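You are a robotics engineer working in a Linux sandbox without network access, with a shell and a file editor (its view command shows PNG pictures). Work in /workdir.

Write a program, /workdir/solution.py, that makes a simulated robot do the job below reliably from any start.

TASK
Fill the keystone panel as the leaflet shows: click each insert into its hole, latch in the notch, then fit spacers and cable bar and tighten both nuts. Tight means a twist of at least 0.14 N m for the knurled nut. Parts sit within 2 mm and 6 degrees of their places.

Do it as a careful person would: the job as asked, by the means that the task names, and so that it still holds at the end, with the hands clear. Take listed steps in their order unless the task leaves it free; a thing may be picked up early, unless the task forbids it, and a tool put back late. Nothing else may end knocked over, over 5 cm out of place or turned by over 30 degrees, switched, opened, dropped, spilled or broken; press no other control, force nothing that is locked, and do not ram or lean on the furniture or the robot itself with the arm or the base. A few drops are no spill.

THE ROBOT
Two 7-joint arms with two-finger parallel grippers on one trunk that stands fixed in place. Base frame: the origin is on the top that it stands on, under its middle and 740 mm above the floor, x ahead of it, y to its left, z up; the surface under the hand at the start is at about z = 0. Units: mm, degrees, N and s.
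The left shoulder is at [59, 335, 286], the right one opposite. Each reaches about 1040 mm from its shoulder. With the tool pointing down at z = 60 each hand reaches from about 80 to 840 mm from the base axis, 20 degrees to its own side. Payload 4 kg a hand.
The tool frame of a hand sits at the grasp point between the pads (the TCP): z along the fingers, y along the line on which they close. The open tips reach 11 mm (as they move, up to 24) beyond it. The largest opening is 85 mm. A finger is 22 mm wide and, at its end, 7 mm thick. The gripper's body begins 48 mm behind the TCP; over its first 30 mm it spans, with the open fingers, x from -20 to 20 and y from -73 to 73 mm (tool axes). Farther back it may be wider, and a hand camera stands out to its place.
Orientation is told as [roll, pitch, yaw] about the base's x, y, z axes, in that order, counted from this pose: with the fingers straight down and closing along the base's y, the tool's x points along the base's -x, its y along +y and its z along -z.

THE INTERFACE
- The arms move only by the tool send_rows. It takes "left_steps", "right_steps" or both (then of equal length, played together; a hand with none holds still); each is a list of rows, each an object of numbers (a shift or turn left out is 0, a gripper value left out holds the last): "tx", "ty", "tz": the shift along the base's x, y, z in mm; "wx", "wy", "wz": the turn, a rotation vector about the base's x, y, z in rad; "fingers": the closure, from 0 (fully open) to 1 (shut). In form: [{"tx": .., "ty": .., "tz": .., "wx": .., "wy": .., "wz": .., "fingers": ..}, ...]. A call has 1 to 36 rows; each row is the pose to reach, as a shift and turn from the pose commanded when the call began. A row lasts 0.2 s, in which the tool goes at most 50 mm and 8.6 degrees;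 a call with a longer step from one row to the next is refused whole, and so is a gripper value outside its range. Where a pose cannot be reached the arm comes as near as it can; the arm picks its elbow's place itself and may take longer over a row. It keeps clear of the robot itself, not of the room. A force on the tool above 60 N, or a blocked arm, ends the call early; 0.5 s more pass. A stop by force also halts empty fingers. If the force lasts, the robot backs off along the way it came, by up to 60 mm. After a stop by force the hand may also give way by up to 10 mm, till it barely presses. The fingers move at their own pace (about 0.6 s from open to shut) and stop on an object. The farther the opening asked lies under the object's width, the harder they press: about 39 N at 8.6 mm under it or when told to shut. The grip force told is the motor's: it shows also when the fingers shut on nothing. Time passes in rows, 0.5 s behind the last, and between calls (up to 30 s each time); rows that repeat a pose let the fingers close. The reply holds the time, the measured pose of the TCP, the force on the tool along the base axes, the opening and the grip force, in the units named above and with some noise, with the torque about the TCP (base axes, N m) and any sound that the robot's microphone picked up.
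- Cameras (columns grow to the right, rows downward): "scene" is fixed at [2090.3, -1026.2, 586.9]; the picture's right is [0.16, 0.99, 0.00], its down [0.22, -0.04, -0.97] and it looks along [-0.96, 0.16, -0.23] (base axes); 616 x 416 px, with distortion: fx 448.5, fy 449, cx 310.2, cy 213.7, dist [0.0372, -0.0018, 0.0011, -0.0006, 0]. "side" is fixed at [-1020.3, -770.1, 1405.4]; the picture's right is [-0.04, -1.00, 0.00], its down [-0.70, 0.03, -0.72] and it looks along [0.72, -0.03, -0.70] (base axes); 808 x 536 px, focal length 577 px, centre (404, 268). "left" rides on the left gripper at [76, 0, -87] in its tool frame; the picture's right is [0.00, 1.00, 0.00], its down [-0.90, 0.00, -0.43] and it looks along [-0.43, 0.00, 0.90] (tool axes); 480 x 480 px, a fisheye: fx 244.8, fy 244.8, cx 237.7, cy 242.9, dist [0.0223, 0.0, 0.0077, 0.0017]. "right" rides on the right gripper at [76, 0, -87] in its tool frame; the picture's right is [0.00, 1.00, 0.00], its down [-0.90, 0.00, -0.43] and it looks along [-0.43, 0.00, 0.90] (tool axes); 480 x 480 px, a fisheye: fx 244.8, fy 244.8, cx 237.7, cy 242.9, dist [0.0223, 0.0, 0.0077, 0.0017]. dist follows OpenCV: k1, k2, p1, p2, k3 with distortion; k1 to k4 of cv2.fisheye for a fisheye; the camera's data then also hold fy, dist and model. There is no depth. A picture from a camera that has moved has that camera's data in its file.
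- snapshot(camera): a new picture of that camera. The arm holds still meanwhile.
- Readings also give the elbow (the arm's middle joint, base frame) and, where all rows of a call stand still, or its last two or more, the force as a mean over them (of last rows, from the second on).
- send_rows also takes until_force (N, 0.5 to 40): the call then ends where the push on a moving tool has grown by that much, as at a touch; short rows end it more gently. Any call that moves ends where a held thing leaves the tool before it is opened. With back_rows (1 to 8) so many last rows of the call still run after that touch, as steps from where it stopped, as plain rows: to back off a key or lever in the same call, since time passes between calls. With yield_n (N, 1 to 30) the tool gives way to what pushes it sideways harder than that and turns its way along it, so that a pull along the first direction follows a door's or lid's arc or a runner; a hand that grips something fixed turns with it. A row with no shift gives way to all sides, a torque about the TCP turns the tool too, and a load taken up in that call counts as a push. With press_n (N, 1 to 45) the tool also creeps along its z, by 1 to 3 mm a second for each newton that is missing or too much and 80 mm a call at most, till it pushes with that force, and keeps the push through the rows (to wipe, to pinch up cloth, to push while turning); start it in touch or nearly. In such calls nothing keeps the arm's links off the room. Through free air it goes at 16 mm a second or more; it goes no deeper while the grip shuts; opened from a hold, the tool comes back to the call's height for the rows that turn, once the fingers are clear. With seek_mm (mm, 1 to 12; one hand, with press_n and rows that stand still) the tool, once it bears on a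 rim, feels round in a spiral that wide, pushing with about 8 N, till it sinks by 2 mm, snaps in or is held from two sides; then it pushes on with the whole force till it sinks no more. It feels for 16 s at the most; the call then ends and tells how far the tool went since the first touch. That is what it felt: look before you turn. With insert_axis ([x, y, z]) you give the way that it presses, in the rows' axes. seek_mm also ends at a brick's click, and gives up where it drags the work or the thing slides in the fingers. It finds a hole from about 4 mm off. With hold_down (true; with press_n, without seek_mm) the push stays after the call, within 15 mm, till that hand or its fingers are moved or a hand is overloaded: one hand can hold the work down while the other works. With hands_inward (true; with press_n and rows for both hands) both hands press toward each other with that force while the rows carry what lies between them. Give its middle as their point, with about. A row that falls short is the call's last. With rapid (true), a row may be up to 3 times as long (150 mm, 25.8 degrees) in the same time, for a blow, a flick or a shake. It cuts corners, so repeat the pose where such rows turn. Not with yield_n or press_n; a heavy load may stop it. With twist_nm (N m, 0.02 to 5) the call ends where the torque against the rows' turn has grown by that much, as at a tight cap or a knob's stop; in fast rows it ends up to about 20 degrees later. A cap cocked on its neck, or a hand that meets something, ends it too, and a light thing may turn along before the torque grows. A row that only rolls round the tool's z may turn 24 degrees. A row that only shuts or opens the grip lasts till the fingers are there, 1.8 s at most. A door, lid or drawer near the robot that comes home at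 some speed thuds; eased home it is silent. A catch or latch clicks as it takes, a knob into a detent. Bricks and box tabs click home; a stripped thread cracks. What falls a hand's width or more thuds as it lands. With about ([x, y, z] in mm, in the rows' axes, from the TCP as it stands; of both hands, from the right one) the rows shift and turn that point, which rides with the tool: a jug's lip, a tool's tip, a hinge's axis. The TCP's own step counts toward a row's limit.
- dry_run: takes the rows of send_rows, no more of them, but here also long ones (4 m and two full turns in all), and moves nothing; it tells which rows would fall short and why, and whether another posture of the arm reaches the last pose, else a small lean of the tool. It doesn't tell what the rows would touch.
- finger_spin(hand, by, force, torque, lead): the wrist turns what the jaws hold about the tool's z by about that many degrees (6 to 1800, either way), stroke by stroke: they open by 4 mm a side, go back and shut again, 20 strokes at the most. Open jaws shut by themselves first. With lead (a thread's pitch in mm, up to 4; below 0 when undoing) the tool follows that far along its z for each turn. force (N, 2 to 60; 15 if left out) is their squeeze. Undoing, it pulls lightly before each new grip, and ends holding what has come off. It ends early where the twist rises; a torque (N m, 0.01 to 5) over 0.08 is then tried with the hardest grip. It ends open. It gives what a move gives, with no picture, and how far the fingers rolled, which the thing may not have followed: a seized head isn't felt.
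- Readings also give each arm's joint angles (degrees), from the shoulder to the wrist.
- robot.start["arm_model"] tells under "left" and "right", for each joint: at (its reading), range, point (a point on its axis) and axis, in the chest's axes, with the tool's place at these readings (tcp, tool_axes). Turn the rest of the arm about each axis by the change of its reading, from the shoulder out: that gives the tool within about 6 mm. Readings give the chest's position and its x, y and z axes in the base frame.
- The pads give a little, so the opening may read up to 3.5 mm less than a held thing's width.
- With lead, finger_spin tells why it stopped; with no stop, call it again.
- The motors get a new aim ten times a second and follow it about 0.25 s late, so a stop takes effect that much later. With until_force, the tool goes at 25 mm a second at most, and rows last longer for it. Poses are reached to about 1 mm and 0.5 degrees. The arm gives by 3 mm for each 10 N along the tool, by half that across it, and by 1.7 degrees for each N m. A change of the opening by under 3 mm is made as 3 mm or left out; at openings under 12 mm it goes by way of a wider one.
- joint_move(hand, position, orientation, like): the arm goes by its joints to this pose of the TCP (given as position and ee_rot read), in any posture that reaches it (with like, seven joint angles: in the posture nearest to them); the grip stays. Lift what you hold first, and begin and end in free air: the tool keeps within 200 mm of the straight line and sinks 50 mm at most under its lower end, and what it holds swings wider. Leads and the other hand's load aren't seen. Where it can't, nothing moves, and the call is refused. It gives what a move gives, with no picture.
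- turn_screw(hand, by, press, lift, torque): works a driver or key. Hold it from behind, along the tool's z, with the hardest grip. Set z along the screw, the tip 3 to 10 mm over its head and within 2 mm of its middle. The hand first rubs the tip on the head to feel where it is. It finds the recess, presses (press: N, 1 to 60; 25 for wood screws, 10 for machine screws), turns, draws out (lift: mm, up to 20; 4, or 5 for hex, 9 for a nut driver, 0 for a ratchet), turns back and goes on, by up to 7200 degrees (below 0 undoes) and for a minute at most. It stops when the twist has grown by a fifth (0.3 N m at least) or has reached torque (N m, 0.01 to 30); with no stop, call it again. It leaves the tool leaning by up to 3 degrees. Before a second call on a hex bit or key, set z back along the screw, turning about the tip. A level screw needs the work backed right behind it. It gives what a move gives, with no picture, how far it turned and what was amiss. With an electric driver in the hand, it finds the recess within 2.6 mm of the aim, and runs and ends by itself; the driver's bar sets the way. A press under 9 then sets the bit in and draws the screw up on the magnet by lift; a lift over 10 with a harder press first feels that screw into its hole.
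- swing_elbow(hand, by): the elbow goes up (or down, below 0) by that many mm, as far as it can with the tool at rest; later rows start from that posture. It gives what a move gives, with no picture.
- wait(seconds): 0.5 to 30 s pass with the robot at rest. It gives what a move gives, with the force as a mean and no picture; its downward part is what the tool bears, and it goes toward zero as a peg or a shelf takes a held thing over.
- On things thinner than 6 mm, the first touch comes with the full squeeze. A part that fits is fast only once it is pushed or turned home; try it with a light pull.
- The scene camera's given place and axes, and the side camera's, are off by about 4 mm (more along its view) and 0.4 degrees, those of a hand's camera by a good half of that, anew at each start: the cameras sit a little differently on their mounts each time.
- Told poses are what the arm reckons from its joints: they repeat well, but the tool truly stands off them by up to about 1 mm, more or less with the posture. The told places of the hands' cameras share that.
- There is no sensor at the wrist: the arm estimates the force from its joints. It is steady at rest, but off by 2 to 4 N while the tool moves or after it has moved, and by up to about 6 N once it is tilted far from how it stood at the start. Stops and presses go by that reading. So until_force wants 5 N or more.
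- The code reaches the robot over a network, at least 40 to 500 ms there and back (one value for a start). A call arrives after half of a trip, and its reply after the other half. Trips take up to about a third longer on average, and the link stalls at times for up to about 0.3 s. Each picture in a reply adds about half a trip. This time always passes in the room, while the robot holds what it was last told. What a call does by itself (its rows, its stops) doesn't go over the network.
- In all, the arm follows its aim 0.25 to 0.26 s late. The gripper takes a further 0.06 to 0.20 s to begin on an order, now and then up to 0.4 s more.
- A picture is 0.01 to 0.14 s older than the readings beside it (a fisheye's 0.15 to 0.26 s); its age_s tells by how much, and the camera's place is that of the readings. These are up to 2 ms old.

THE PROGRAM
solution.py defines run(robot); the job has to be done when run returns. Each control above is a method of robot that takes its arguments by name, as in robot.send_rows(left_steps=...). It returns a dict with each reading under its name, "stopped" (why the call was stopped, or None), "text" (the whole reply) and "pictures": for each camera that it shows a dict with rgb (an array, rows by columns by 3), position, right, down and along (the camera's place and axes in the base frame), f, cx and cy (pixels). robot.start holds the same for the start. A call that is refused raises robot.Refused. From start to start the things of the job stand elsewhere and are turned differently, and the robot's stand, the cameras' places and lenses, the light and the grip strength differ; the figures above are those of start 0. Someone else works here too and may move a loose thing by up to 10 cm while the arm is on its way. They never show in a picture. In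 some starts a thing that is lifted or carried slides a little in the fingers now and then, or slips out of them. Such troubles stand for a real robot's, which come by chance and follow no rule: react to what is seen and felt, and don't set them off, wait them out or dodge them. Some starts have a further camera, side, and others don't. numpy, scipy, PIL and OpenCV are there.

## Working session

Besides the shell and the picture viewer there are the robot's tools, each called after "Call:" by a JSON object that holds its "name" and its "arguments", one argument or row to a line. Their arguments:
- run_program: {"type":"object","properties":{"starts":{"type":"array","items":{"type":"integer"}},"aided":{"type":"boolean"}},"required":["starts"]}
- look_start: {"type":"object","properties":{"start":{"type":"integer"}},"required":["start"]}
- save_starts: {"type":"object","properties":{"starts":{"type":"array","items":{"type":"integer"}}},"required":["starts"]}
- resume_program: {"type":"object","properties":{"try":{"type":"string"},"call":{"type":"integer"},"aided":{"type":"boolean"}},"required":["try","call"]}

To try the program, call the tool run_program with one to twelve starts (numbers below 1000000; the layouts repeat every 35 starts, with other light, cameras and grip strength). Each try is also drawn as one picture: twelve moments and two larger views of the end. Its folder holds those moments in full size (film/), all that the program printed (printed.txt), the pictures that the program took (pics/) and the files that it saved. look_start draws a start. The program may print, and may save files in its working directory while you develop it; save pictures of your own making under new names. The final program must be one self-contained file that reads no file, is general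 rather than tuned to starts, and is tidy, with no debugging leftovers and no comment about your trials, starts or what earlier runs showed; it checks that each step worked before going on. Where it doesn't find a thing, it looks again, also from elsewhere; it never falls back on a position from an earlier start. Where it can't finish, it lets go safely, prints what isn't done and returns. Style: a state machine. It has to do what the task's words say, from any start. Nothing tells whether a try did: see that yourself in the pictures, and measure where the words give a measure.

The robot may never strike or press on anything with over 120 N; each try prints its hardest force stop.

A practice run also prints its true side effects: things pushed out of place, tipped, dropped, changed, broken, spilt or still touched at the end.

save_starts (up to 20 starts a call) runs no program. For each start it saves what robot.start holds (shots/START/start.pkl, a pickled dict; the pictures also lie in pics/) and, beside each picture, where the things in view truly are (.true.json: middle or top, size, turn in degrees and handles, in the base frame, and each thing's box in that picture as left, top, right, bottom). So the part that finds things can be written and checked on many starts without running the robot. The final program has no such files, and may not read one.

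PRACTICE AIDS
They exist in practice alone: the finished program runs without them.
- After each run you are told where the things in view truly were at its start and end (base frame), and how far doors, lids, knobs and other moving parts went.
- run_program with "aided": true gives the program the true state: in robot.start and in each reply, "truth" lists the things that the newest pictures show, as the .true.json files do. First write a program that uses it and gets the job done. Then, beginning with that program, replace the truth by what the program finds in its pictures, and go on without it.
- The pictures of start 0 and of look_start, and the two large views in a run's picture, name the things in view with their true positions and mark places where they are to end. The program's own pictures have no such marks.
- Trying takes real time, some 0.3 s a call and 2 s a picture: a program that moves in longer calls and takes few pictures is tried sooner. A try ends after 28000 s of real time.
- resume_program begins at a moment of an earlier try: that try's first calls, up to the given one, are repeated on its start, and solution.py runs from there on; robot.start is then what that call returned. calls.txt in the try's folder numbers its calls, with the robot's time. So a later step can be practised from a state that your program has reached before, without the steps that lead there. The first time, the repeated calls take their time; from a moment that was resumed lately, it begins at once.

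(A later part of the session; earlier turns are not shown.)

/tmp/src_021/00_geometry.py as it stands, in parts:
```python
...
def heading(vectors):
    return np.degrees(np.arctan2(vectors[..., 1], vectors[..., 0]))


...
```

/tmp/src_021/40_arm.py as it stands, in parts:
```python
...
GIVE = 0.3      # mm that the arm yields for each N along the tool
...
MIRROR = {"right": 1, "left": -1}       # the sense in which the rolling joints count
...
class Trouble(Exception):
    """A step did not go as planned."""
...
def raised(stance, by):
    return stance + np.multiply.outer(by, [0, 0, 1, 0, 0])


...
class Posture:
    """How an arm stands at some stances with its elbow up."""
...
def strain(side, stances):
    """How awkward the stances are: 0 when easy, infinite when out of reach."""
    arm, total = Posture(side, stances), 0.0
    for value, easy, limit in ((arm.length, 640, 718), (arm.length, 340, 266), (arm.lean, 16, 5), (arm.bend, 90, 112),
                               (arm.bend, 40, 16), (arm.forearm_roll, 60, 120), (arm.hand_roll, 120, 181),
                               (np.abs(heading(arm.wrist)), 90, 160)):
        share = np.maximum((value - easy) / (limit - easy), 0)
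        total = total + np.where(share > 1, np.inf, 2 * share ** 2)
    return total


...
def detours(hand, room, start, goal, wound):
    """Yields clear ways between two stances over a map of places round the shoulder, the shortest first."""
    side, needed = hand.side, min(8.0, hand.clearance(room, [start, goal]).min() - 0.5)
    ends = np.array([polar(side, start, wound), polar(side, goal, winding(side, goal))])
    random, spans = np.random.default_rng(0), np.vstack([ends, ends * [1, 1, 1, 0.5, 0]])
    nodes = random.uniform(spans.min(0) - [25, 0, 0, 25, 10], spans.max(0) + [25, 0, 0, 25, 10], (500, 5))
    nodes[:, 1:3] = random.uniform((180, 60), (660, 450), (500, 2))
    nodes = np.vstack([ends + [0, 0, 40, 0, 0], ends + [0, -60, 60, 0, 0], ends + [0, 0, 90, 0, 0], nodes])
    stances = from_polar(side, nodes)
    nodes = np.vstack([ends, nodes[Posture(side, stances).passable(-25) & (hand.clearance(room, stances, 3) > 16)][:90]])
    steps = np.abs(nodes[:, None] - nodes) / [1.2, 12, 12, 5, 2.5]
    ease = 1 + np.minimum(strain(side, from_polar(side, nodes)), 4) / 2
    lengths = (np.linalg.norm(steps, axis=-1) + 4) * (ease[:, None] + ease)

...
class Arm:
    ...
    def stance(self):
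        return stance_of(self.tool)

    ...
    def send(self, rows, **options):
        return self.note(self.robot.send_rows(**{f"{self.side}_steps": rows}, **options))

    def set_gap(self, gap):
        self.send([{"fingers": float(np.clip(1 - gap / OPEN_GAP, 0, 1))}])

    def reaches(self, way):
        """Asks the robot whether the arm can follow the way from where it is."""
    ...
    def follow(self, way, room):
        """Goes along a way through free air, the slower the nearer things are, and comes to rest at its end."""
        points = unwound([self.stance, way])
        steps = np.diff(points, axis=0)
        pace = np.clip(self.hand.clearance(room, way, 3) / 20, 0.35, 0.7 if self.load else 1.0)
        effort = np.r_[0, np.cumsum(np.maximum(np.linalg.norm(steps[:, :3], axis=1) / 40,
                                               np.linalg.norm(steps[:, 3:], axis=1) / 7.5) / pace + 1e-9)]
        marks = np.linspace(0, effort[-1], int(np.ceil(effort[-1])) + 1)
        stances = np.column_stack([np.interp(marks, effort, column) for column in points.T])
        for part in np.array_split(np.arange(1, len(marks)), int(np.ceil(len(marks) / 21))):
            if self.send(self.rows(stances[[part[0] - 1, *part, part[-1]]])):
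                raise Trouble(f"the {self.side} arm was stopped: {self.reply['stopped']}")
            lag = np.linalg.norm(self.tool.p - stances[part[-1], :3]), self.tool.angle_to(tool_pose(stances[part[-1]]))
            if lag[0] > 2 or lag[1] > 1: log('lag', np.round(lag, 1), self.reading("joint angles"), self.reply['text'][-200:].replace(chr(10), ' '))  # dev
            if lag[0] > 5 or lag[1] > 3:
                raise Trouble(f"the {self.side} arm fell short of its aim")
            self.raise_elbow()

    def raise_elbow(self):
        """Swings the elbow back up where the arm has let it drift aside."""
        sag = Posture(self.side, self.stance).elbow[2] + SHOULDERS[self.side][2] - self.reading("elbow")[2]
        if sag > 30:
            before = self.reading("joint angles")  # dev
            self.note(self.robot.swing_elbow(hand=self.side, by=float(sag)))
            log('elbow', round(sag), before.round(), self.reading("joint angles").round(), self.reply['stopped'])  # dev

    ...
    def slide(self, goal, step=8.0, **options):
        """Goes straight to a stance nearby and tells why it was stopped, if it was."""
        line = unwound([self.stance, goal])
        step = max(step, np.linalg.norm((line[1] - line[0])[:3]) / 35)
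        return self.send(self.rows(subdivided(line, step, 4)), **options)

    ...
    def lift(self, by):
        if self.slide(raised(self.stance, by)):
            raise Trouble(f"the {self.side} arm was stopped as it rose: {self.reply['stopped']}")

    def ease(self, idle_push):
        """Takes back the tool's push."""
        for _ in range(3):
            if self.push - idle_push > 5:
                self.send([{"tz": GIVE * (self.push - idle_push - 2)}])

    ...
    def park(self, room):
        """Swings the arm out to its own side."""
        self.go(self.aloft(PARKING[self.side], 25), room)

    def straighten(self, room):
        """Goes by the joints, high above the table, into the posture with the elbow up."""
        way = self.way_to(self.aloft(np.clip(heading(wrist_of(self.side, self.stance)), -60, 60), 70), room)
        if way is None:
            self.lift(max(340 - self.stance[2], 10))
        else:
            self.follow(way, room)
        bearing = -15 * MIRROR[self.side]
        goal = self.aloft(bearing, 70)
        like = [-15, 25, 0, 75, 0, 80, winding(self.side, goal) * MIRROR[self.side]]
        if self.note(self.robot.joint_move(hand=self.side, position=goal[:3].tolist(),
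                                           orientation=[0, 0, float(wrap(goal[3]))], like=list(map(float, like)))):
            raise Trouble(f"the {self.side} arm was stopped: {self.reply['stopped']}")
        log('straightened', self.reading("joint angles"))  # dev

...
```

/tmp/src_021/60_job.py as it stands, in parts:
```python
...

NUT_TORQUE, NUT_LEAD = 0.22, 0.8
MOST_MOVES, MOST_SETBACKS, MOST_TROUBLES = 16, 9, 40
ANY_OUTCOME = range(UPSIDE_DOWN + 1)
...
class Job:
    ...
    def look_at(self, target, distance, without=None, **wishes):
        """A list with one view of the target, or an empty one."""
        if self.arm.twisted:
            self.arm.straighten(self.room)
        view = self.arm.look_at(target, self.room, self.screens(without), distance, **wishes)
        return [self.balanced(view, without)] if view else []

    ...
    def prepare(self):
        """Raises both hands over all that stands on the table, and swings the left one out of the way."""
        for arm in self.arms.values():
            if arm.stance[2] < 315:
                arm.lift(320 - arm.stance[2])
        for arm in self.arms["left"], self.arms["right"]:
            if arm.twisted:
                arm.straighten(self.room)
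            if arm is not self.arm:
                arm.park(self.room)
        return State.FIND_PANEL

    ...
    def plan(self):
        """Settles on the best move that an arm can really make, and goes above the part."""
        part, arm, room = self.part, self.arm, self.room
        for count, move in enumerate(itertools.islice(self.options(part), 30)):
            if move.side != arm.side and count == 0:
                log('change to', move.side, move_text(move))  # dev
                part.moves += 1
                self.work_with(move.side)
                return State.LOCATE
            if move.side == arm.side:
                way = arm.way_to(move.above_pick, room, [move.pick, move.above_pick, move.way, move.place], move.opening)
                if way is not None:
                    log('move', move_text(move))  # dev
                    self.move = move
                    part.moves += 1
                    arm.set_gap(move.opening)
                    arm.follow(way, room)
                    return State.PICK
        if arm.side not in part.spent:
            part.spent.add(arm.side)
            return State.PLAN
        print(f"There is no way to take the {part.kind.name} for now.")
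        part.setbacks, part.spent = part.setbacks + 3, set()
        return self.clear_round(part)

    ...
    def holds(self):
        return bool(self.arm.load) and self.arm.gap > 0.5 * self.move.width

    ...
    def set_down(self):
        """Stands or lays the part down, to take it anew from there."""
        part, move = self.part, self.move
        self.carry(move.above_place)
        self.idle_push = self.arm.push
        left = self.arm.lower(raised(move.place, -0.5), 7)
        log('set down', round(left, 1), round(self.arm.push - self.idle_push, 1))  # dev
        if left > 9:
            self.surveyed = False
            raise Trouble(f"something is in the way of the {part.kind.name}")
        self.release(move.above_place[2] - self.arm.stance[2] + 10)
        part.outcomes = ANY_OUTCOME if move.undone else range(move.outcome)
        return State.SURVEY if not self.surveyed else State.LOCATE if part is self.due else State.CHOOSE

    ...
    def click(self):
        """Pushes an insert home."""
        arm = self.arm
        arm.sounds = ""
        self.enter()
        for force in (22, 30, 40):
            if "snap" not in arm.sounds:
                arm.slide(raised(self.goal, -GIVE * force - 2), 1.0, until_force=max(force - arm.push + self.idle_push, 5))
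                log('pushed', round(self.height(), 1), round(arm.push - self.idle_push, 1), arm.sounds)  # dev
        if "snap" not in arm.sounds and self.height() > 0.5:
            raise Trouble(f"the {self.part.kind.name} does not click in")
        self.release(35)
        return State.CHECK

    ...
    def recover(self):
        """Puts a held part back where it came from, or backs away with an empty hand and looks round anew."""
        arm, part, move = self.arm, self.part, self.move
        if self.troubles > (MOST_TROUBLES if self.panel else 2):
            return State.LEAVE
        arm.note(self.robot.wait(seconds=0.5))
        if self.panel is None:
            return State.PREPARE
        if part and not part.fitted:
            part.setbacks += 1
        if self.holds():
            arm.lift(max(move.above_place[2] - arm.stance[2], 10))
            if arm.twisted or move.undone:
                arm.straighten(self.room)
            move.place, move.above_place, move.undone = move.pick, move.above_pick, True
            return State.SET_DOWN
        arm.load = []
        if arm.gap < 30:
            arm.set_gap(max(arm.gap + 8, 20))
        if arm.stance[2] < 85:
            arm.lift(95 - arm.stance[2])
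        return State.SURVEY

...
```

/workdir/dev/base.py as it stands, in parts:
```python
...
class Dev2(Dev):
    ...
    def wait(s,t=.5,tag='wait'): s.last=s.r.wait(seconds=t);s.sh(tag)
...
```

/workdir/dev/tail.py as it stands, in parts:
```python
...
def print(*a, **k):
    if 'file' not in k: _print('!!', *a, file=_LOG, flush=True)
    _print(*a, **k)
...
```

Call:
{"name": "resume_program", "arguments": {
  "try": "021_start111",
  "call": 630
}}

```text
start 111: the program ran to its end; ended at 902 s after 9 calls; force stops 0; side effects: pp insert is still touched; picture: runs/022_start111/film.png
truly, at the start (base frame, mm): bar spacer middle [623.0, 50.0, 34.0], turned -95.0 degrees; bar spacer middle [738.0, 53.0, 34.0], turned -135.0 degrees; cable bar middle [470.0, 36.0, 26.0], turned 0.0 degrees; panel jack middle [413.0, -210.0, 9.0], turned -16.0 degrees; panel jack middle [188.0, -36.0, 23.0], turned 177.0 degrees; panel jack middle [330.0, -26.0, 31.0], turned 12.0 degrees; coax coupler middle [498.0, -26.0, 31.0], turned -5.0 degrees; panel jack middle [127.0, -111.0, 9.0], turned 35.0 degrees; panel jack middle [714.0, -7.0, 23.0], turned -141.0 degrees; panel jack middle [675.0, -1.0, 23.0], turned -114.0 degrees; blanking insert middle [549.0, -1.0, 23.0], turned 90.0 degrees; knurled nut middle [646.0, -163.0, 8.0], turned 168.0 degrees; knurled nut middle [700.0, -148.0, 9.0], turned -151.0 degrees; keystone panel leaflet middle [432.0, 177.0, 133.0], turned -1.0 degrees; keystone panel middle [470.0, -100.0, 41.0], turned 0.0 degrees; panel work board middle [470.0, -38.0, 14.0], turned 0.0 degrees
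truly, at the end (base frame, mm): bar spacer middle [623.0, 50.0, 34.0], turned -95.0 degrees; bar spacer middle [738.0, 53.0, 34.0], turned -135.0 degrees; cable bar middle [470.0, 36.0, 26.0], turned 0.0 degrees; panel jack middle [386.0, -101.0, 32.0], turned 0.0 degrees; panel jack middle [410.0, -101.0, 32.0], turned 0.0 degrees; panel jack middle [434.0, -101.0, 32.0], turned 0.0 degrees; coax coupler middle [458.0, -101.0, 32.0], turned 0.0 degrees; panel jack middle [482.0, -101.0, 32.0], turned 1.0 degrees; panel jack middle [506.0, -101.0, 32.0], turned 0.0 degrees; panel jack middle [530.0, -101.0, 32.0], turned 0.0 degrees; blanking insert middle [554.0, -101.0, 26.0], turned 0.0 degrees; knurled nut middle [646.0, -163.0, 8.0], turned 168.0 degrees; knurled nut middle [700.0, -148.0, 9.0], turned -151.0 degrees; keystone panel middle [470.0, -101.0, 41.0], turned 0.0 degrees; panel work board middle [470.0, -38.0, 14.0], turned 0.0 degrees; keystone panel leaflet middle [432.0, 177.0, 133.0], turned -1.0 degrees
start 0.0 [-0.5 -0.1  0.2] 19.8 0.0 None None
enter -7.4 [1.3 2.8 1.1] 19.8 2.2 None None
15 -9.5 [-5.1  0.1 15.5] 19.8 3.7 None None
20 -9.6 [-6.7 -0.7 20.9] 19.8 5.1 None None
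25 -9.7 [-8.7 -1.7 26.1] 19.8 6.5 None None
30 -9.8 [-9.9 -2.  29.2] 19.8 8.0 None None
35 -10.5 [-11.9  -3.1  34.6] 19.8 9.4 None snap
wait -10.5 [-11.8  -3.1  34.6] 19.8 10.5 None None
up -10.5 [-11.7  -2.7  32.8] 19.8 11.4 None None
```

```bash
cd /workdir && grep -v claim runs/021_start119/log.txt | sed -n '1,/is not a number/p' | grep -v "^    \(last\|grip\|set\|sight\|survey\|in hand\|panel\|aimed\|check\|enter\|push\)" | tail -32 | sed 's/hand would fall short//; s/(1 is at the shoulder)//' | cut -c1-210
```

```text
RECOVER purple jack call 74 pic 21 t 123.5 cpu 29 right J[-175  -48  -89   97  -40   80  -52]
SURVEY purple jack call 75 pic 21 t 124.7 cpu 29 right J[-175  -48  -89   97  -40   80  -52]
    dry right [ 398. -631.  356.   37.    0.] [-175.4  -47.7  -88.9   97.4  -40.2   79.8  -52.2] right : row 3, 4, 5, 6, 7, 8, 9, 10, 11, 12, 13, 14, 15, 16, 17, 18, 19, 20 (row 3: joint 1 at its end ; short by
    dry right [ 398. -631.  356.   37.    0.] [-175.4  -47.7  -88.9   97.4  -40.2   79.8  -52.2] right : row 4, 5, 6, 7, 8, 9, 10, 11, 12, 13, 14, 15, 16, 17, 18, 19, 20 (row 4: joint 1 at its end ; short by 5.
    dry right [ 398. -631.  356.   37.    0.] [-175.4  -47.7  -88.9   97.4  -40.2   79.8  -52.2] right : row 2, 3, 4, 5, 6, 7, 8, 9, 10, 11 (row 2: joint 1 at its end ; short by 5.0 mm and 1.0 degrees; another 
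    dry right [ 398. -631.  356.   37.    0.] [-175.4  -47.7  -88.9   97.4  -40.2   79.8  -52.2] right : row 7, 8, 9, 10, 11, 12 (row 7: joint 1 at its end ; short by 13.0 mm and 1.0 degrees; another posture of
    straightened [ -15.5   18.8    0.6   74.6   -0.2   86.5 -100.5]
    elbow 33 [  -3.  -26. -113.  129.  -15.   51. -114.] [ -30.  -16. -150.  129.    4.   48. -138.] None
    straightened [ -15.3   18.8    1.    74.7   -0.6   86.4 -108.5]
CHOOSE purple jack call 116 pic 31 t 179.0 cpu 40 right J[  74   22  -10  111    5   47 -146]
LOCATE purple jack call 116 pic 31 t 179.0 cpu 40 right J[  74   22  -10  111    5   47 -146]
    elbow 32 [   7.   51.   37.  132.  -22.   53. -144.] [  -8.   46.   16.  131.   -7.   49. -164.] None
    elbow 92 [ 132.   42.  145.  117.  -23.   98. -106.] [ 170.   26.  152.  117.  -12.   86. -138.] None
    lag [230.   24.6] [175.5  56.9 141.9 113.6 -19.2 109.7 -76.8]  body; short by 4.0 mm and 2.0 degrees) right joints allow a turn about the tool's z of: [110.0, 0.0] chest position: [-0.1, 0.2, 285.8] chest a
!! LOCATE: the right arm fell short of its aim
RECOVER purple jack call 127 pic 33 t 213.8 cpu 43 right J[176  57 142 114 -19 110 -77]
SURVEY purple jack call 128 pic 33 t 215.0 cpu 43 right J[176  57 142 114 -19 110 -77]
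    dry right [ -96. -121.  141. -165.   15.] [175.5  56.8 141.9 113.6 -19.2 109.8 -76.9] right : row 1, 2, 3, 4, 5, 6, 7, 8, 9, 10, 11, 12, 13, 14, 15, 16, 17, 18, 19, 20 (row 1: the arm would meet the robot's
    dry right [ -96. -121.  141. -165.   15.] [175.5  56.8 141.9 113.6 -19.2 109.8 -76.9] right : row 1, 2, 3, 4, 5, 6, 7, 8, 9, 10, 11, 12, 13, 14, 15, 16, 17, 18, 19, 20 (row 1: the arm would meet the robot's
    dry right [ -96. -121.  141. -165.   15.] [175.5  56.8 141.9 113.6 -19.2 109.8 -76.9] right : row 1, 2, 3, 4, 5, 6, 7, 8, 9, 10, 11, 12, 13, 14, 15, 16, 17, 18, 19, 20 (row 1: the arm would meet the robot's
    dry right [ -96. -121.  141. -165.   15.] [175.5  56.8 141.9 113.6 -19.2 109.8 -76.9] right : row 1, 2, 3, 4, 5, 6, 7, 8, 9, 10, 11, 12, 13, 14, 15, 16, 17, 18, 19, 20, 21, 22, 23, 24 (row 1: the arm would 
    dry right [ -88. -138.  141. -150.   15.] [175.5  56.8 141.9 113.6 -19.2 109.8 -76.9] right : row 1, 2, 3, 4, 5, 6, 7, 8, 9, 10, 11, 12, 13, 14, 15, 16, 17, 18, 19, 20, 21, 22, 23, 24, 25 (row 1: the arm wo
    dry right [ -88. -138.  141. -150.   15.] [175.5  56.8 141.9 113.6 -19.2 109.8 -76.9] right : row 1, 2, 3, 4, 5, 6, 7, 8, 9, 10, 11, 12, 13, 14, 15, 16, 17, 18, 19, 20, 21, 22, 23, 24, 25 (row 1: the arm wo
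    dry right [ -88. -138.  141. -150.   15.] [175.5  56.8 141.9 113.6 -19.2 109.8 -76.9] right : row 1, 2, 3, 4, 5, 6, 7, 8, 9, 10, 11, 12, 13, 14, 15, 16, 17, 18, 19, 20, 21, 22, 23 (row 1: the arm would meet
    dry right [ -88. -138.  141. -150.   15.] [175.5  56.8 141.9 113.6 -19.2 109.8 -76.9] right : row 1, 2, 3, 4, 5, 6, 7, 8, 9, 10, 11, 12, 13, 14, 15, 16, 17, 18, 19, 20, 21, 22, 23, 24 (row 1: the arm would 
    dry right [ -72. -114.  131. -165.   30.] [175.5  56.8 141.9 113.6 -19.2 109.8 -76.9] right : row 1, 2, 3, 4, 5, 6, 7, 8, 9, 10, 11, 12, 13, 14, 15, 16, 17, 18, 19, 20 (row 1: the arm would meet the robot's
    dry right [ -72. -114.  131. -165.   30.] [175.5  56.8 141.9 113.6 -19.2 109.8 -76.9] right : row 1, 2, 3, 4, 5, 6, 7, 8, 9, 10, 11, 12, 13, 14, 15, 16, 17, 18, 19, 20, 21, 22 (row 1: the arm would meet the
    dry right [ -72. -114.  131. -165.   30.] [175.5  56.8 141.9 113.6 -19.2 109.8 -76.9] right : row 1, 2, 3, 4, 5, 6, 7, 8, 9, 10, 11, 12, 13, 14, 15, 16, 17, 18, 19, 20, 21, 22, 23, 24, 25, 26 (row 1: the ar
    dry right [ -72. -114.  131. -165.   30.] [175.5  56.8 141.9 113.6 -19.2 109.8 -76.9] right : row 1, 2, 3, 4, 5, 6, 7, 8, 9, 10, 11, 12, 13, 14, 15, 16, 17, 18, 19, 20, 21, 22, 23, 24, 25, 26, 27, 28, 29, 3
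    dry right [-116. -126.  158. -165.    0.] [175.5  56.8 141.9 113.6 -19.2 109.8 -76.9] right : row 1, 2, 3, 4, 5, 6, 7, 8, 9, 10, 11, 12, 13, 14, 15, 16, 17, 18, 19, 20 (row 1: the arm would meet the robot's
    elbow 370 [175.  83. 135. 131. -52. 116. -17.] [175.  83. 135. 131. -52. 116. -17.] None
!! SURVEY: 400.7861406568027 is not a number from -400 to 400
```

```bash
cd /workdir && for s in 119 129 130; do grep -v claim runs/021_start$s/log.txt | grep -B3 -m1 "fell short" | sed 's/hand would fall short//; s/(1 is at the shoulder)//; s/chest.*//' | cut -c1-230; done; cat runs/021*/log.txt | grep -c " lag "; cat runs/021*/log.txt | grep " lag " | cut -c1-80 | head -20; for d in runs/021*; do echo -n "$(grep -c elbow $d/log.txt)/$(grep -c straightened $d/log.txt) "; done; grep "move\|no clear" runs/021_start119/log.txt | cut -c1-130 | sed -n '1,12p'
```

```text
    change to left left out 2 pick [ 126. -277.   31. -143.  -25.] place [ 365. -352.   44.  255.  -25.] w 34 o 46 c 13.1
    dry right [ 213. -758.  311. -360.    0.] [ -31.9  -27.5 -157.4  132.3    2.5   49.8 -157.5] right : row 31, 32, 33, 34, 35, 36 (row 31: joint 1 at its end ; short by 10.0 mm and 3.0 degrees; another posture of the arm reaches
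    lag [183.7  38.3] [-175.4  -47.8  -88.7   97.4  -40.3   79.9  -52.1] r); short by 6.0 mm and 1.0 degrees) right joints allow a turn about the tool's z of: [120.0, -230.0] 
!! PLAN: the right arm fell short of its aim
PLAN blue jack call 128 pic 35 t 176.5 cpu 22 left J[ 89  50  38  88 -66  55 -81]
    move left out 0 pick [ 282. -242.   60.  106.    0.] place [ 239. -308.   61.  135.    0.] w 20 o 32 c 2.4
    lag [7.4 0.9] [ 81.   58.1  34.   58.4 -41.9  80.5 -53.1] 3] right_elbow: [150.0, -455.0, 678.0] left joints allow a turn about the tool's z of: [270.0, -130.0] 
!! PLAN: the left arm fell short of its aim
PLAN blue jack call 322 pic 79 t 495.1 cpu 54 left J[  88   57   25   64  -24   63 -108]
    move left out 0 pick [ 296. -256.   60.  105.    0.] place [ 238. -308.   61.  135.    0.] w 20 o 32 c 2.4
    lag [5.3 0.7] [ 81.5  53.3  17.   61.5 -14.4  67.7 -68.3] ] right_elbow: [223.1, -445.9, 656.0] left joints allow a turn about the tool's z of: [280.0, -120.0] 
!! PLAN: the left arm fell short of its aim
5
    lag [183.7  38.3] [-175.4  -47.8  -88.7   97.4  -40.3   79.9  -52.1] r); sho
    lag [230.   24.6] [175.5  56.9 141.9 113.6 -19.2 109.7 -76.8]  body; short b
    lag [2.  0.3] [ 21.7  37.1  37.3 119.3 -17.8  35.3  85.6]  right_elbow: [301
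    lag [7.4 0.9] [ 81.   58.1  34.   58.4 -41.9  80.5 -53.1] 3] right_elbow: [1
    lag [5.3 0.7] [ 81.5  53.3  17.   61.5 -14.4  67.7 -68.3] ] right_elbow: [22
13/0 14/0 23/0 26/1 14/0 14/1 16/0 16/1 28/2 17/11 20/0 15/0     move right out 2 pick [ 373. -555.   30.   72.  -15.] place [ 256. -209.   43.  225.  -15.] w 34 o 46 c 3.3
    move right out 1 pick [ 260. -222.   42.  135.  -40.] place [ 254. -208.   42.  -30.   50.] w 20 o 34 c 13.1
    move left out 0 pick [ 238. -199.   59.  150.    0.] place [ 167. -238.   61.  135.    0.] w 20 o 32 c 1.8
    move right out 2 pick [ -29. -141.   34.  343.  -25.] place [ 252. -199.   47.  180.  -24.] w 34 o 46 c 10.8
    move right out 1 pick [ 235. -188.   42.  285.  -35.] place [ 105. -116.   42.  180.   55.] w 20 o 37 c 18.8
    move left out 0 pick [ 125. -116.   60.  358.    0.] place [ 184. -255.   61.  135.    0.] w 20 o 32 c 3.2
    move left out 0 pick [ 179. -147.   60.  146.    0.] place [ 201. -272.   61.  135.    0.] w 20 o 32 c 1.8
    move left out 0 pick [ 299. -265.   50.  129.    0.] place [ 218. -289.   51.  135.    0.] w 20 o 32 c 1.9
    move left out 0 pick [ 298. -265.   50.  129.    0.] place [ 218. -289.   51.  135.    0.] w 20 o 32 c 1.9
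    move left out 0 pick [ 297. -265.   50.  129.    0.] place [ 218. -289.   51.  135.    0.] w 20 o 32 c 1.9
    move left out 0 pick [ 298. -264.   50.  129.    0.] place [ 218. -289.   51.  135.    0.] w 20 o 32 c 1.9
    move left out 2 pick [179. -47.  41.  84.  -8.] place [ 281. -242.   42.  -15.   -7.] w 20 o 34 c 6.3
```

```bash
cd /workdir && sed -n 128,135p runs/021_start129/calls.txt | tr '\n' ';'; cat > solution.py <<'E'
import numpy as np
def run(robot):
    def show(t,r):
        extra=[l for l in r['text'].split('\n') if not l.startswith(('left_','right_','clock','chest'))]
        print(t, np.round(r['left_joint angles']), r['left_position'], np.round(r['left_ee_rot']), r['clock'], r['stopped'], extra)
    show('start',robot.start)
    show('wait',robot.wait(seconds=1))
    show('same',robot.send_rows(left_steps=[{}]))
    show('up',robot.send_rows(left_steps=[{'tz':20},{'tz':40},{'tz':60}]))
    show('far',robot.send_rows(left_steps=[{'ty':-15*k} for k in range(1,16)]))
    show('same',robot.send_rows(left_steps=[{}]))
    show('back',robot.send_rows(left_steps=[{'ty':20}]))
E
```

```text
128 176.6 s snapshot;129 177.4 s dry_run;130 178.8 s send_rows;131 182.4 s send_rows;132 183.5 s wait;133 183.8 s dry_run;134 188.0 s send_rows;135 192.0 s send_rows;
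```

Call:
{"name": "resume_program", "arguments": {
  "try": "021_start129",
  "call": 131
}}

```text
start 129: the program ran to its end; ended at 190 s after 6 calls; force stops 0; side effects: none; picture: runs/023_start129/film.png
truly, at the start (base frame, mm): bar spacer middle [376.0, -570.0, 20.0], turned 56.0 degrees; bar spacer middle [433.0, -399.0, 34.0], turned -164.0 degrees; cable bar middle [393.0, -272.0, 26.0], turned -45.0 degrees; panel jack middle [513.0, -559.0, 23.0], turned -63.0 degrees; panel jack middle [39.0, -246.0, 9.0], turned -126.0 degrees; panel jack middle [250.0, -217.0, 31.0], turned -33.0 degrees; coax coupler middle [369.0, -335.0, 31.0], turned -50.0 degrees; panel jack middle [228.0, -118.0, 23.0], turned 159.0 degrees; panel jack middle [139.0, -214.0, 23.0], turned -71.0 degrees; panel jack middle [213.0, -176.0, 23.0], turned -176.0 degrees; blanking insert middle [312.0, -293.0, 23.0], turned 56.0 degrees; knurled nut middle [554.0, -601.0, 8.0], turned -103.0 degrees; knurled nut middle [556.0, -462.0, 22.0], turned -87.0 degrees; keystone panel leaflet middle [493.0, -149.0, 133.0], turned -50.0 degrees; keystone panel middle [297.0, -368.0, 41.0], turned -45.0 degrees; panel work board middle [341.0, -324.0, 14.0], turned -45.0 degrees
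truly, at the end (base frame, mm): bar spacer middle [376.0, -570.0, 20.0], turned 56.0 degrees; bar spacer middle [433.0, -399.0, 34.0], turned -164.0 degrees; cable bar middle [393.0, -272.0, 26.0], turned -45.0 degrees; panel jack middle [281.0, -241.0, 31.0], turned -75.0 degrees; panel jack middle [39.0, -246.0, 9.0], turned -126.0 degrees; panel jack middle [250.0, -217.0, 31.0], turned -33.0 degrees; coax coupler middle [369.0, -335.0, 31.0], turned -50.0 degrees; panel jack middle [228.0, -118.0, 23.0], turned 158.0 degrees; panel jack middle [139.0, -214.0, 23.0], turned -71.0 degrees; panel jack middle [213.0, -176.0, 23.0], turned -176.0 degrees; blanking insert middle [312.0, -293.0, 23.0], turned 56.0 degrees; knurled nut middle [554.0, -601.0, 8.0], turned -103.0 degrees; knurled nut middle [556.0, -462.0, 22.0], turned -87.0 degrees; keystone panel middle [297.0, -368.0, 41.0], turned -45.0 degrees; panel work board middle [341.0, -324.0, 14.0], turned -45.0 degrees; keystone panel leaflet middle [493.0, -149.0, 133.0], turned -50.0 degrees
start [ 81.  58.  34.  58. -42.  80. -53.] [226.8, -259.6, 101.5] [  -1.  -15. -175.] 182.4 None ["left joints allow a turn about the tool's z of: [270.0, -130.0]"]
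wait [ 81.  58.  34.  58. -42.  80. -53.] [226.8, -259.6, 101.7] [  -1.  -15. -175.] 184.0 None []
same [ 81.  58.  34.  58. -42.  80. -53.] [226.8, -259.6, 101.7] [  -1.  -15. -175.] 184.8 None ["left joints allow a turn about the tool's z of: [270.0, -130.0]"]
up [ 81.  55.  36.  54. -41.  88. -56.] [227.7, -259.5, 162.0] [  -1.  -15. -175.] 186.0 None ["left joints allow a turn about the tool's z of: [260.0, -130.0]"]
far [ 70.  75.  33.   2. -48. 107. -78.] [227.2, -344.7, 162.3] [  -0.  -15. -175.] 188.0 None ['left hand out of reach, approached as far as the arm can: row 6 (row 6: joint 4 at its end (1 is at the shoulder); short by 6.0 mm and 0.0 degrees)', "left joints allow a turn about the tool's z of: [250.0, -100.0]"]
same [ 71.  74.  33.   3. -47. 107. -78.] [226.8, -344.0, 161.7] [  -1.  -15. -175.] 188.8 None ["left joints allow a turn about the tool's z of: [250.0, -100.0]"]
back [ 76.  65.  34.  28. -44.  97. -67.] [227.1, -324.0, 161.6] [  -0.  -15. -175.] 190.0 None ["left joints allow a turn about the tool's z of: [250.0, -110.0]"]
```

```bash
cd /workdir && for s in 129 130; do grep -v claim runs/021_start$s/log.txt | grep -B8 -m1 " lag " | cut -c1-150; done; sed -n 118,128p runs/021_start129/calls.txt | tr '\n' ';'; python - <<'E'
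import json,glob
num=lambda x:int(x.split('/')[-1].split('_')[0])
f=sorted((x for x in glob.glob('/workdir/runs/021_start129/pics/*.json') if num(x)>0),key=num)
print(open(f[34]).read()[:600])
E
```

```text
PLAN blue jack call 93 pic 25 t 130.3 cpu 20 right J[ 56  21  18 136   4  48  19]
    change to left left out 0 pick [ 281. -242.   60.  107.    0.] place [ 238. -309.   61.  135.    0.] w 20 o 32 c 8.9
    elbow 32 [-31.  29.  65.  82. -27.  85.  43.] [-52.  21.  28.  82. -10.  80.  27.] None
    calibrated left 7 [ 298.12 -367.7    -0.44] -44.82 [ 2.73  2.22 -4.47] (np.float64(0.606907380665857), np.float64(2536.0))
LOCATE blue jack call 118 pic 32 t 164.2 cpu 21 left J[ 88  69  36  42 -25  64 -37]
    sighting [-99.9  78.1  30.7] tilt 0 yaw -74 e 0.58 f 1.42 lead 106
PLAN blue jack call 128 pic 35 t 176.5 cpu 22 left J[ 89  50  38  88 -66  55 -81]
    move left out 0 pick [ 282. -242.   60.  106.    0.] place [ 239. -308.   61.  135.    0.] w 20 o 32 c 2.4
    lag [7.4 0.9] [ 81.   58.1  34.   58.4 -41.9  80.5 -53.1] 3] right_elbow: [150.0, -455.0, 678.0] left joints allow a turn about the tool's z of: [
    change to left left out 0 pick [ 298. -255.   60.  105.    0.] place [ 239. -308.   61.  135.    0.] w 20 o 32 c 8.9
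    elbow 33 [ 84.  67.  47.  55. -49.  59.  17.] [ 76.  62.  25.  54. -26.  53.   7.] None
    elbow 32 [ 98.  60.  48.  57. -27.  73. -77.] [ 92.  57.  29.  57. -10.  70. -87.] None
    calibrated left 7 [ 297.28 -367.82    0.02] -45.19 [-0.67  1.01 -1.57] (np.float64(0.686340383779096), np.float64(2378.0))
LOCATE blue jack call 313 pic 76 t 484.9 cpu 53 left J[ 80  67  20  42  -7  65 -56]
    sighting [-80.3  78.4  31.2] tilt 1 yaw -75 e 0.59 f 1.44 lead 97
PLAN blue jack call 322 pic 79 t 495.1 cpu 54 left J[  88   57   25   64  -24   63 -108]
    move left out 0 pick [ 296. -256.   60.  105.    0.] place [ 238. -308.   61.  135.    0.] w 20 o 32 c 2.4
    lag [5.3 0.7] [ 81.5  53.3  17.   61.5 -14.4  67.7 -68.3] ] right_elbow: [223.1, -445.9, 656.0] left joints allow a turn about the tool's z of: [2
118 164.3 s snapshot;119 164.9 s dry_run;120 167.4 s send_rows;121 167.5 s snapshot;122 167.7 s dry_run;123 169.3 s send_rows;124 169.4 s snapshot;125 169.7 s dry_run;126 173.1 s send_rows;127 176.5 s send_rows;128 176.6 s snapshot;{"position": [251.5, -183.8, 134.6], "right": [0.8645, -0.5028, -0.0015], "down": [-0.3181, -0.5492, 0.7728], "along": [-0.3894, -0.6675, -0.6347], "f": 244.8, "cx": 237.7, "cy": 242.9, "fy": 244.8, "dist": [0.0223, 0.0, 0.0077, 0.0017], "model": "fisheye", "age_s": 0.237}
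```

```bash
cd /workdir && cat > solution.py <<'E'
import numpy as np
def run(robot):
    def show(t,r):
        extra=[l for l in r['text'].split('\n') if not l.startswith(('left_','right_','clock','chest','left joints allow'))]
        print(t, np.round(r['left_joint angles'],1), r['left_position'], r['left_ee_rot'], r['left_elbow'], r['left_ft_force'], r['clock'], r['stopped'], extra)
    show('start',robot.start)
    show('wait',robot.wait(seconds=1))
    show('gap',robot.send_rows(left_steps=[{'fingers':1-32/85}]))
    show('wait',robot.wait(seconds=1))
    show('same',robot.send_rows(left_steps=[{}]))
    show('up',robot.send_rows(left_steps=[{'tz':20}]))
    show('x',robot.send_rows(left_steps=[{'tx':20}]))
    show('x',robot.send_rows(left_steps=[{'tx':20}]))
E
```

```text
(no output)
```

Call:
{"name": "resume_program", "arguments": {
  "try": "021_start129",
  "call": 127
}}

```text
start 129: the program ran to its end; ended at 184 s after 7 calls; force stops 0; side effects: none; picture: runs/024_start129/film.png
truly, at the start (base frame, mm): bar spacer middle [376.0, -570.0, 20.0], turned 56.0 degrees; bar spacer middle [433.0, -399.0, 34.0], turned -164.0 degrees; cable bar middle [393.0, -272.0, 26.0], turned -45.0 degrees; panel jack middle [513.0, -559.0, 23.0], turned -63.0 degrees; panel jack middle [39.0, -246.0, 9.0], turned -126.0 degrees; panel jack middle [250.0, -217.0, 31.0], turned -33.0 degrees; coax coupler middle [369.0, -335.0, 31.0], turned -50.0 degrees; panel jack middle [228.0, -118.0, 23.0], turned 159.0 degrees; panel jack middle [139.0, -214.0, 23.0], turned -71.0 degrees; panel jack middle [213.0, -176.0, 23.0], turned -176.0 degrees; blanking insert middle [312.0, -293.0, 23.0], turned 56.0 degrees; knurled nut middle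 [554.0, -601.0, 8.0], turned -103.0 degrees; knurled nut middle [556.0, -462.0, 22.0], turned -87.0 degrees; keystone panel leaflet middle [493.0, -149.0, 133.0], turned -50.0 degrees; keystone panel middle [297.0, -368.0, 41.0], turned -45.0 degrees; panel work board middle [341.0, -324.0, 14.0], turned -45.0 degrees
truly, at the end (base frame, mm): bar spacer middle [376.0, -570.0, 20.0], turned 56.0 degrees; bar spacer middle [433.0, -399.0, 34.0], turned -164.0 degrees; cable bar middle [393.0, -272.0, 26.0], turned -45.0 degrees; panel jack middle [281.0, -241.0, 31.0], turned -75.0 degrees; panel jack middle [39.0, -246.0, 9.0], turned -126.0 degrees; panel jack middle [250.0, -217.0, 31.0], turned -33.0 degrees; coax coupler middle [369.0, -335.0, 31.0], turned -50.0 degrees; panel jack middle [228.0, -118.0, 23.0], turned 158.0 degrees; panel jack middle [139.0, -214.0, 23.0], turned -71.0 degrees; panel jack middle [213.0, -176.0, 23.0], turned -176.0 degrees; blanking insert middle [312.0, -293.0, 23.0], turned 56.0 degrees; knurled nut middle [554.0, -601.0, 8.0], turned -103.0 degrees; knurled nut middle [556.0, -462.0, 22.0], turned -87.0 degrees; keystone panel middle [296.0, -368.0, 41.0], turned -45.0 degrees; panel work board middle [341.0, -324.0, 14.0], turned -45.0 degrees; keystone panel leaflet middle [493.0, -149.0, 133.0], turned -50.0 degrees
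start [ 88.8  50.1  38.2  87.8 -66.4  54.7 -81.3] [199.4, -275.0, 87.3] [-0.1, -25.1, -120.2] [73.1, 4.9, 552.1] [2.3, 0.6, -1.0] 176.5 None []
wait [ 88.9  50.1  38.2  87.9 -66.5  54.6 -81.2] [199.3, -274.7, 87.2] [-0.1, -25.1, -120.2] [72.9, 4.9, 552.9] [2.4, 0.6, -1.3] 178.1 None []
gap [ 88.7  49.9  38.4  87.8 -66.5  54.1 -81.1] [205.2, -276.1, 90.3] [0.8, -25.2, -120.2] [74.1, 6.1, 553.9] [6.9, -2.0, 0.9] 179.3 None []
wait [ 88.7  49.9  38.4  87.9 -66.5  54.1 -81.1] [205.2, -276.1, 90.3] [0.8, -25.2, -120.2] [74.1, 6.1, 553.9] [7.0, -2.0, 0.7] 180.8 None []
same [ 88.7  49.9  38.4  87.9 -66.5  54.1 -81.1] [205.2, -276.1, 90.3] [0.8, -25.2, -120.2] [74.1, 6.1, 553.9] [7.0, -1.9, 0.9] 181.6 None []
up [ 89.3  48.3  39.   87.4 -64.5  55.9 -83.2] [199.4, -273.7, 106.9] [0.0, -25.1, -120.2] [71.0, 13.0, 563.2] [0.7, 1.7, -0.4] 182.4 None []
x [ 86.8  49.2  38.8  85.2 -63.9  57.5 -82.8] [219.2, -274.5, 106.6] [-0.1, -25.1, -120.2] [85.1, 10.0, 557.8] [1.2, 1.5, 0.0] 183.4 None []
x [ 85.   50.3  39.8  83.2 -64.2  59.6 -81.9] [238.6, -274.6, 107.2] [-0.2, -25.1, -120.2] [95.0, 4.9, 551.1] [1.6, 0.7, -1.6] 184.3 None []
```

```bash
cd /workdir && python - <<'E'
def rep(a,b):
    global s
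    assert s.count(a)==1,(s.count(a),a)
    s=s.replace(a,b)
p='src/40_arm.py';s=open(p).read()
rep('''                               (np.abs(heading(arm.wrist)), 90, 160)):''','''                               (inward, 76, 88), (inward, -100, -150)):''')
rep('''    arm, total = Posture(side, stances), 0.0
''','''    arm, total = Posture(side, stances), 0.0
    inward = heading(arm.wrist) * MIRROR[side]
''')
rep('''            self.raise_elbow()
''','''            self.raise_elbow()
            if part[-1] < len(marks) - 1 and not self.reaches(stances[part[-1]:]):
                raise Trouble(f"the {self.side} arm cannot go on")
''')
rep("by=float(sag)","by=float(min(sag, 400))")
rep('''        for _ in range(3):
            if self.push - idle_push > 5:''','''        for _ in range(6):
            if self.push - idle_push > 5:''')
rep('''        """Swings the arm out to its own side."""
''','''        """Swings the arm out to its own side."""
        self.untwist(room)
''')
rep('''    def straighten(self, room):''','''    def untwist(self, room):
        if self.twisted:
            self.straighten(room)

    def straighten(self, room):''')
rep('''nodes = random.uniform(spans.min(0) - [25, 0, 0, 25, 10], spans.max(0) + [25, 0, 0, 25, 10], (500, 5))''',
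    '''nodes = random.uniform(spans.min(0) - [15, 0, 0, 25, 10], spans.max(0) + [15, 0, 0, 25, 10], (500, 5))''')
open(p,'w').write(s)

p='src/60_job.py';s=open(p).read()
rep('''        if self.arm.twisted:
            self.arm.straighten(self.room)
        view =''','''        self.arm.untwist(self.room)
        view =''')
rep('''                arm.lift(320 - arm.stance[2])
        for arm in self.arms["left"], self.arms["right"]:
            if arm.twisted:
                arm.straighten(self.room)
            if arm is not self.arm:
                arm.park(self.room)
''','''                arm.lift(320 - arm.stance[2])
            arm.set_gap(WORKING_GAP)
        self.arms["left"].park(self.room)
        self.arm.untwist(self.room)
''')
rep("NUT_TORQUE, NUT_LEAD = 0.22, 0.8\n","WORKING_GAP, CLICK_FORCES = 36, (18, 28, 37, 45)\nNUT_TORQUE, NUT_LEAD = 0.22, 0.8\n")
rep('''        part, arm, room = self.part, self.arm, self.room
        for count''','''        part, arm, room = self.part, self.arm, self.room
        arm.untwist(room)
        for count''')
rep('''        for force in (22, 30, 40):
            if "snap" not in arm.sounds:
                arm.slide(raised(self.goal, -GIVE * force - 2), 1.0, until_force=max(force - arm.push + self.idle_push, 5))
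''','''        for force in CLICK_FORCES:
            if "snap" not in arm.sounds:
                arm.send([{}] * 4, press_n=force, insert_axis=[0, 0, -1])
''')
rep('''        if left > 9:
            self.surveyed = False
            raise Trouble(f"something is in the way of the {part.kind.name}")
''','''        self.surveyed &= bool(left < 9)
        if left > (40 if move.undone else 9):
            raise Trouble(f"something is in the way of the {part.kind.name}")
''')
rep('''        if self.holds():
            arm.lift(max(move''','''        if self.holds():
            arm.ease(self.idle_push)
            arm.lift(max(move''')
open(p,'w').write(s)
E
grep -v claim runs/021_start119/log.txt | grep -B7 -m1 "left arm has no clear" | sed 's/hand would fall short//; s/(1 is at the shoulder)//; s/row [0-9, ]* (row/(row/' | cut -c1-220; grep -v claim runs/021_start130/log.txt | grep -B7 -m1 "askew" | cut -c1-170; grep -v claim runs/021_start116/log.txt | grep -B8 -A5 -m1 "did not close" | cut -c1-170;  grep -v claim runs/021_start105/log.txt | grep -B6 -m1 "has moved" | cut -c1-170
```

```text
    grip 20.4 20.0 [ 0.32 -0.07  0.41]
SET_DOWN orange jack call 690 pic 130 t 1042.8 cpu 247 left J[ 76  35   2 107   3  45  20]
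    set down 1.2 2.8
LOCATE orange jack call 697 pic 130 t 1054.9 cpu 247 left J[ 62  53 -21  71  27  58 107]
    sighting [-0.3 78.2 22.9] tilt 90 yaw -117 e 0.53 f 1.31 lead 147
PLAN orange jack call 706 pic 133 t 1064.0 cpu 248 left J[ 63  61   1  54  -8  90 -15]
    change to right right out 1 pick [ 292. -244.   41.  166.  -40.] place [ 294. -255.   43.  -45.   50.] w 20 o 34 c 8.3
!! PLAN: the left arm has no clear way
SLIP_ON spacer call 1007 pic 221 t 1558.0 cpu 105 right J[ -5  21  20 123 -12  37  18]
    entered 6.8 -0.6 [-0.61 -0.13]
    down -0.0 -1.4
CHECK spacer call 1012 pic 221 t 1567.8 cpu 105 right J[ -6  23  19 123 -13  35  19]
    check [114.2   1.6  36.4] tilt 0 yaw -45 e 0.62 f -0.00 lead inf 2.8 0.2
    check [114.2   1.5  36.1] tilt 0 yaw -45 e 0.59 f 0.03 lead inf 2.6 0.3
    check [114.2   1.2  35.9] tilt 0 yaw -45 e 0.59 f 0.04 lead inf 2.5 0.4
!! The spacer may sit askew.
CHOOSE red jack call 457 pic 94 t 733.7 cpu 41 right J[ 48  42  34 100 -45  52 -66]
LOCATE purple jack call 457 pic 94 t 733.7 cpu 41 right J[ 48  42  34 100 -45  52 -66]
    sighting [-298.4   -0.1   18.2] tilt 115 yaw -180 e 0.59 f 1.44 lead 258
PLAN purple jack call 466 pic 97 t 746.2 cpu 44 right J[ 79  27  -1 137  17  40   9]
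    move right out 2 pick [178. -95.  42. 213. -15.] place [510. -37.  46. 270.  41.] w 34 o 49 c 13.6
PICK purple jack call 469 pic 97 t 755.5 cpu 45 right J[ 62  27   8 126 -14  41  -9]
    last look [-0.05  0.09 -0.  ] 1.36 0.48
    grip 0.0 34.0 [0.07 0.4  3.72]
!! PICK: the fingers did not close on the purple jack as planned
RECOVER purple jack call 473 pic 98 t 761.5 cpu 45 right J[ 61  32   6 128 -16  35  -7]
SURVEY purple jack call 476 pic 98 t 766.4 cpu 45 right J[ 62  25   8 126 -13  44 -11]
    elbow 33 [ 66.  46.  48.  86. -20.  64. -93.] [  54.   41.   25.   85.   -2.   62. -108.] None
    survey 10 [('pur', (-309, 8, 8)), ('bla', (-249, 3, 23)), ('spa', (116, 89, 34)), ('spa', (311, 73, 7)), ('cab', (0, 136, 25)), ('nut', (163, -51, 8)), ('nut', (177, 
CHOOSE purple jack call 507 pic 108 t 800.6 cpu 49 right J[ 85  20   8 122  20  37 -93]
LOCATE blanking insert call 118 pic 32 t 200.1 cpu 27 left J[ 68  51  28  77 -25  58 -82]
    sighting [260.1  77.1  22.9] tilt 90 yaw -8 e 0.69 f 1.31 lead 232
PLAN blanking insert call 127 pic 35 t 214.6 cpu 28 left J[ 37  60  14  58 -13  64   6]
    move left out 1 pick [637. -11.  42. 241. -35.] place [124. -58.  39. 315.  55.] w 20 o 34 c 11.7
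PICK blanking insert call 130 pic 35 t 223.7 cpu 29 left J[ 20  70  15  42 -48  84 -63]
    last look -1.5 0.01
!! PICK: the blanking insert has moved
```

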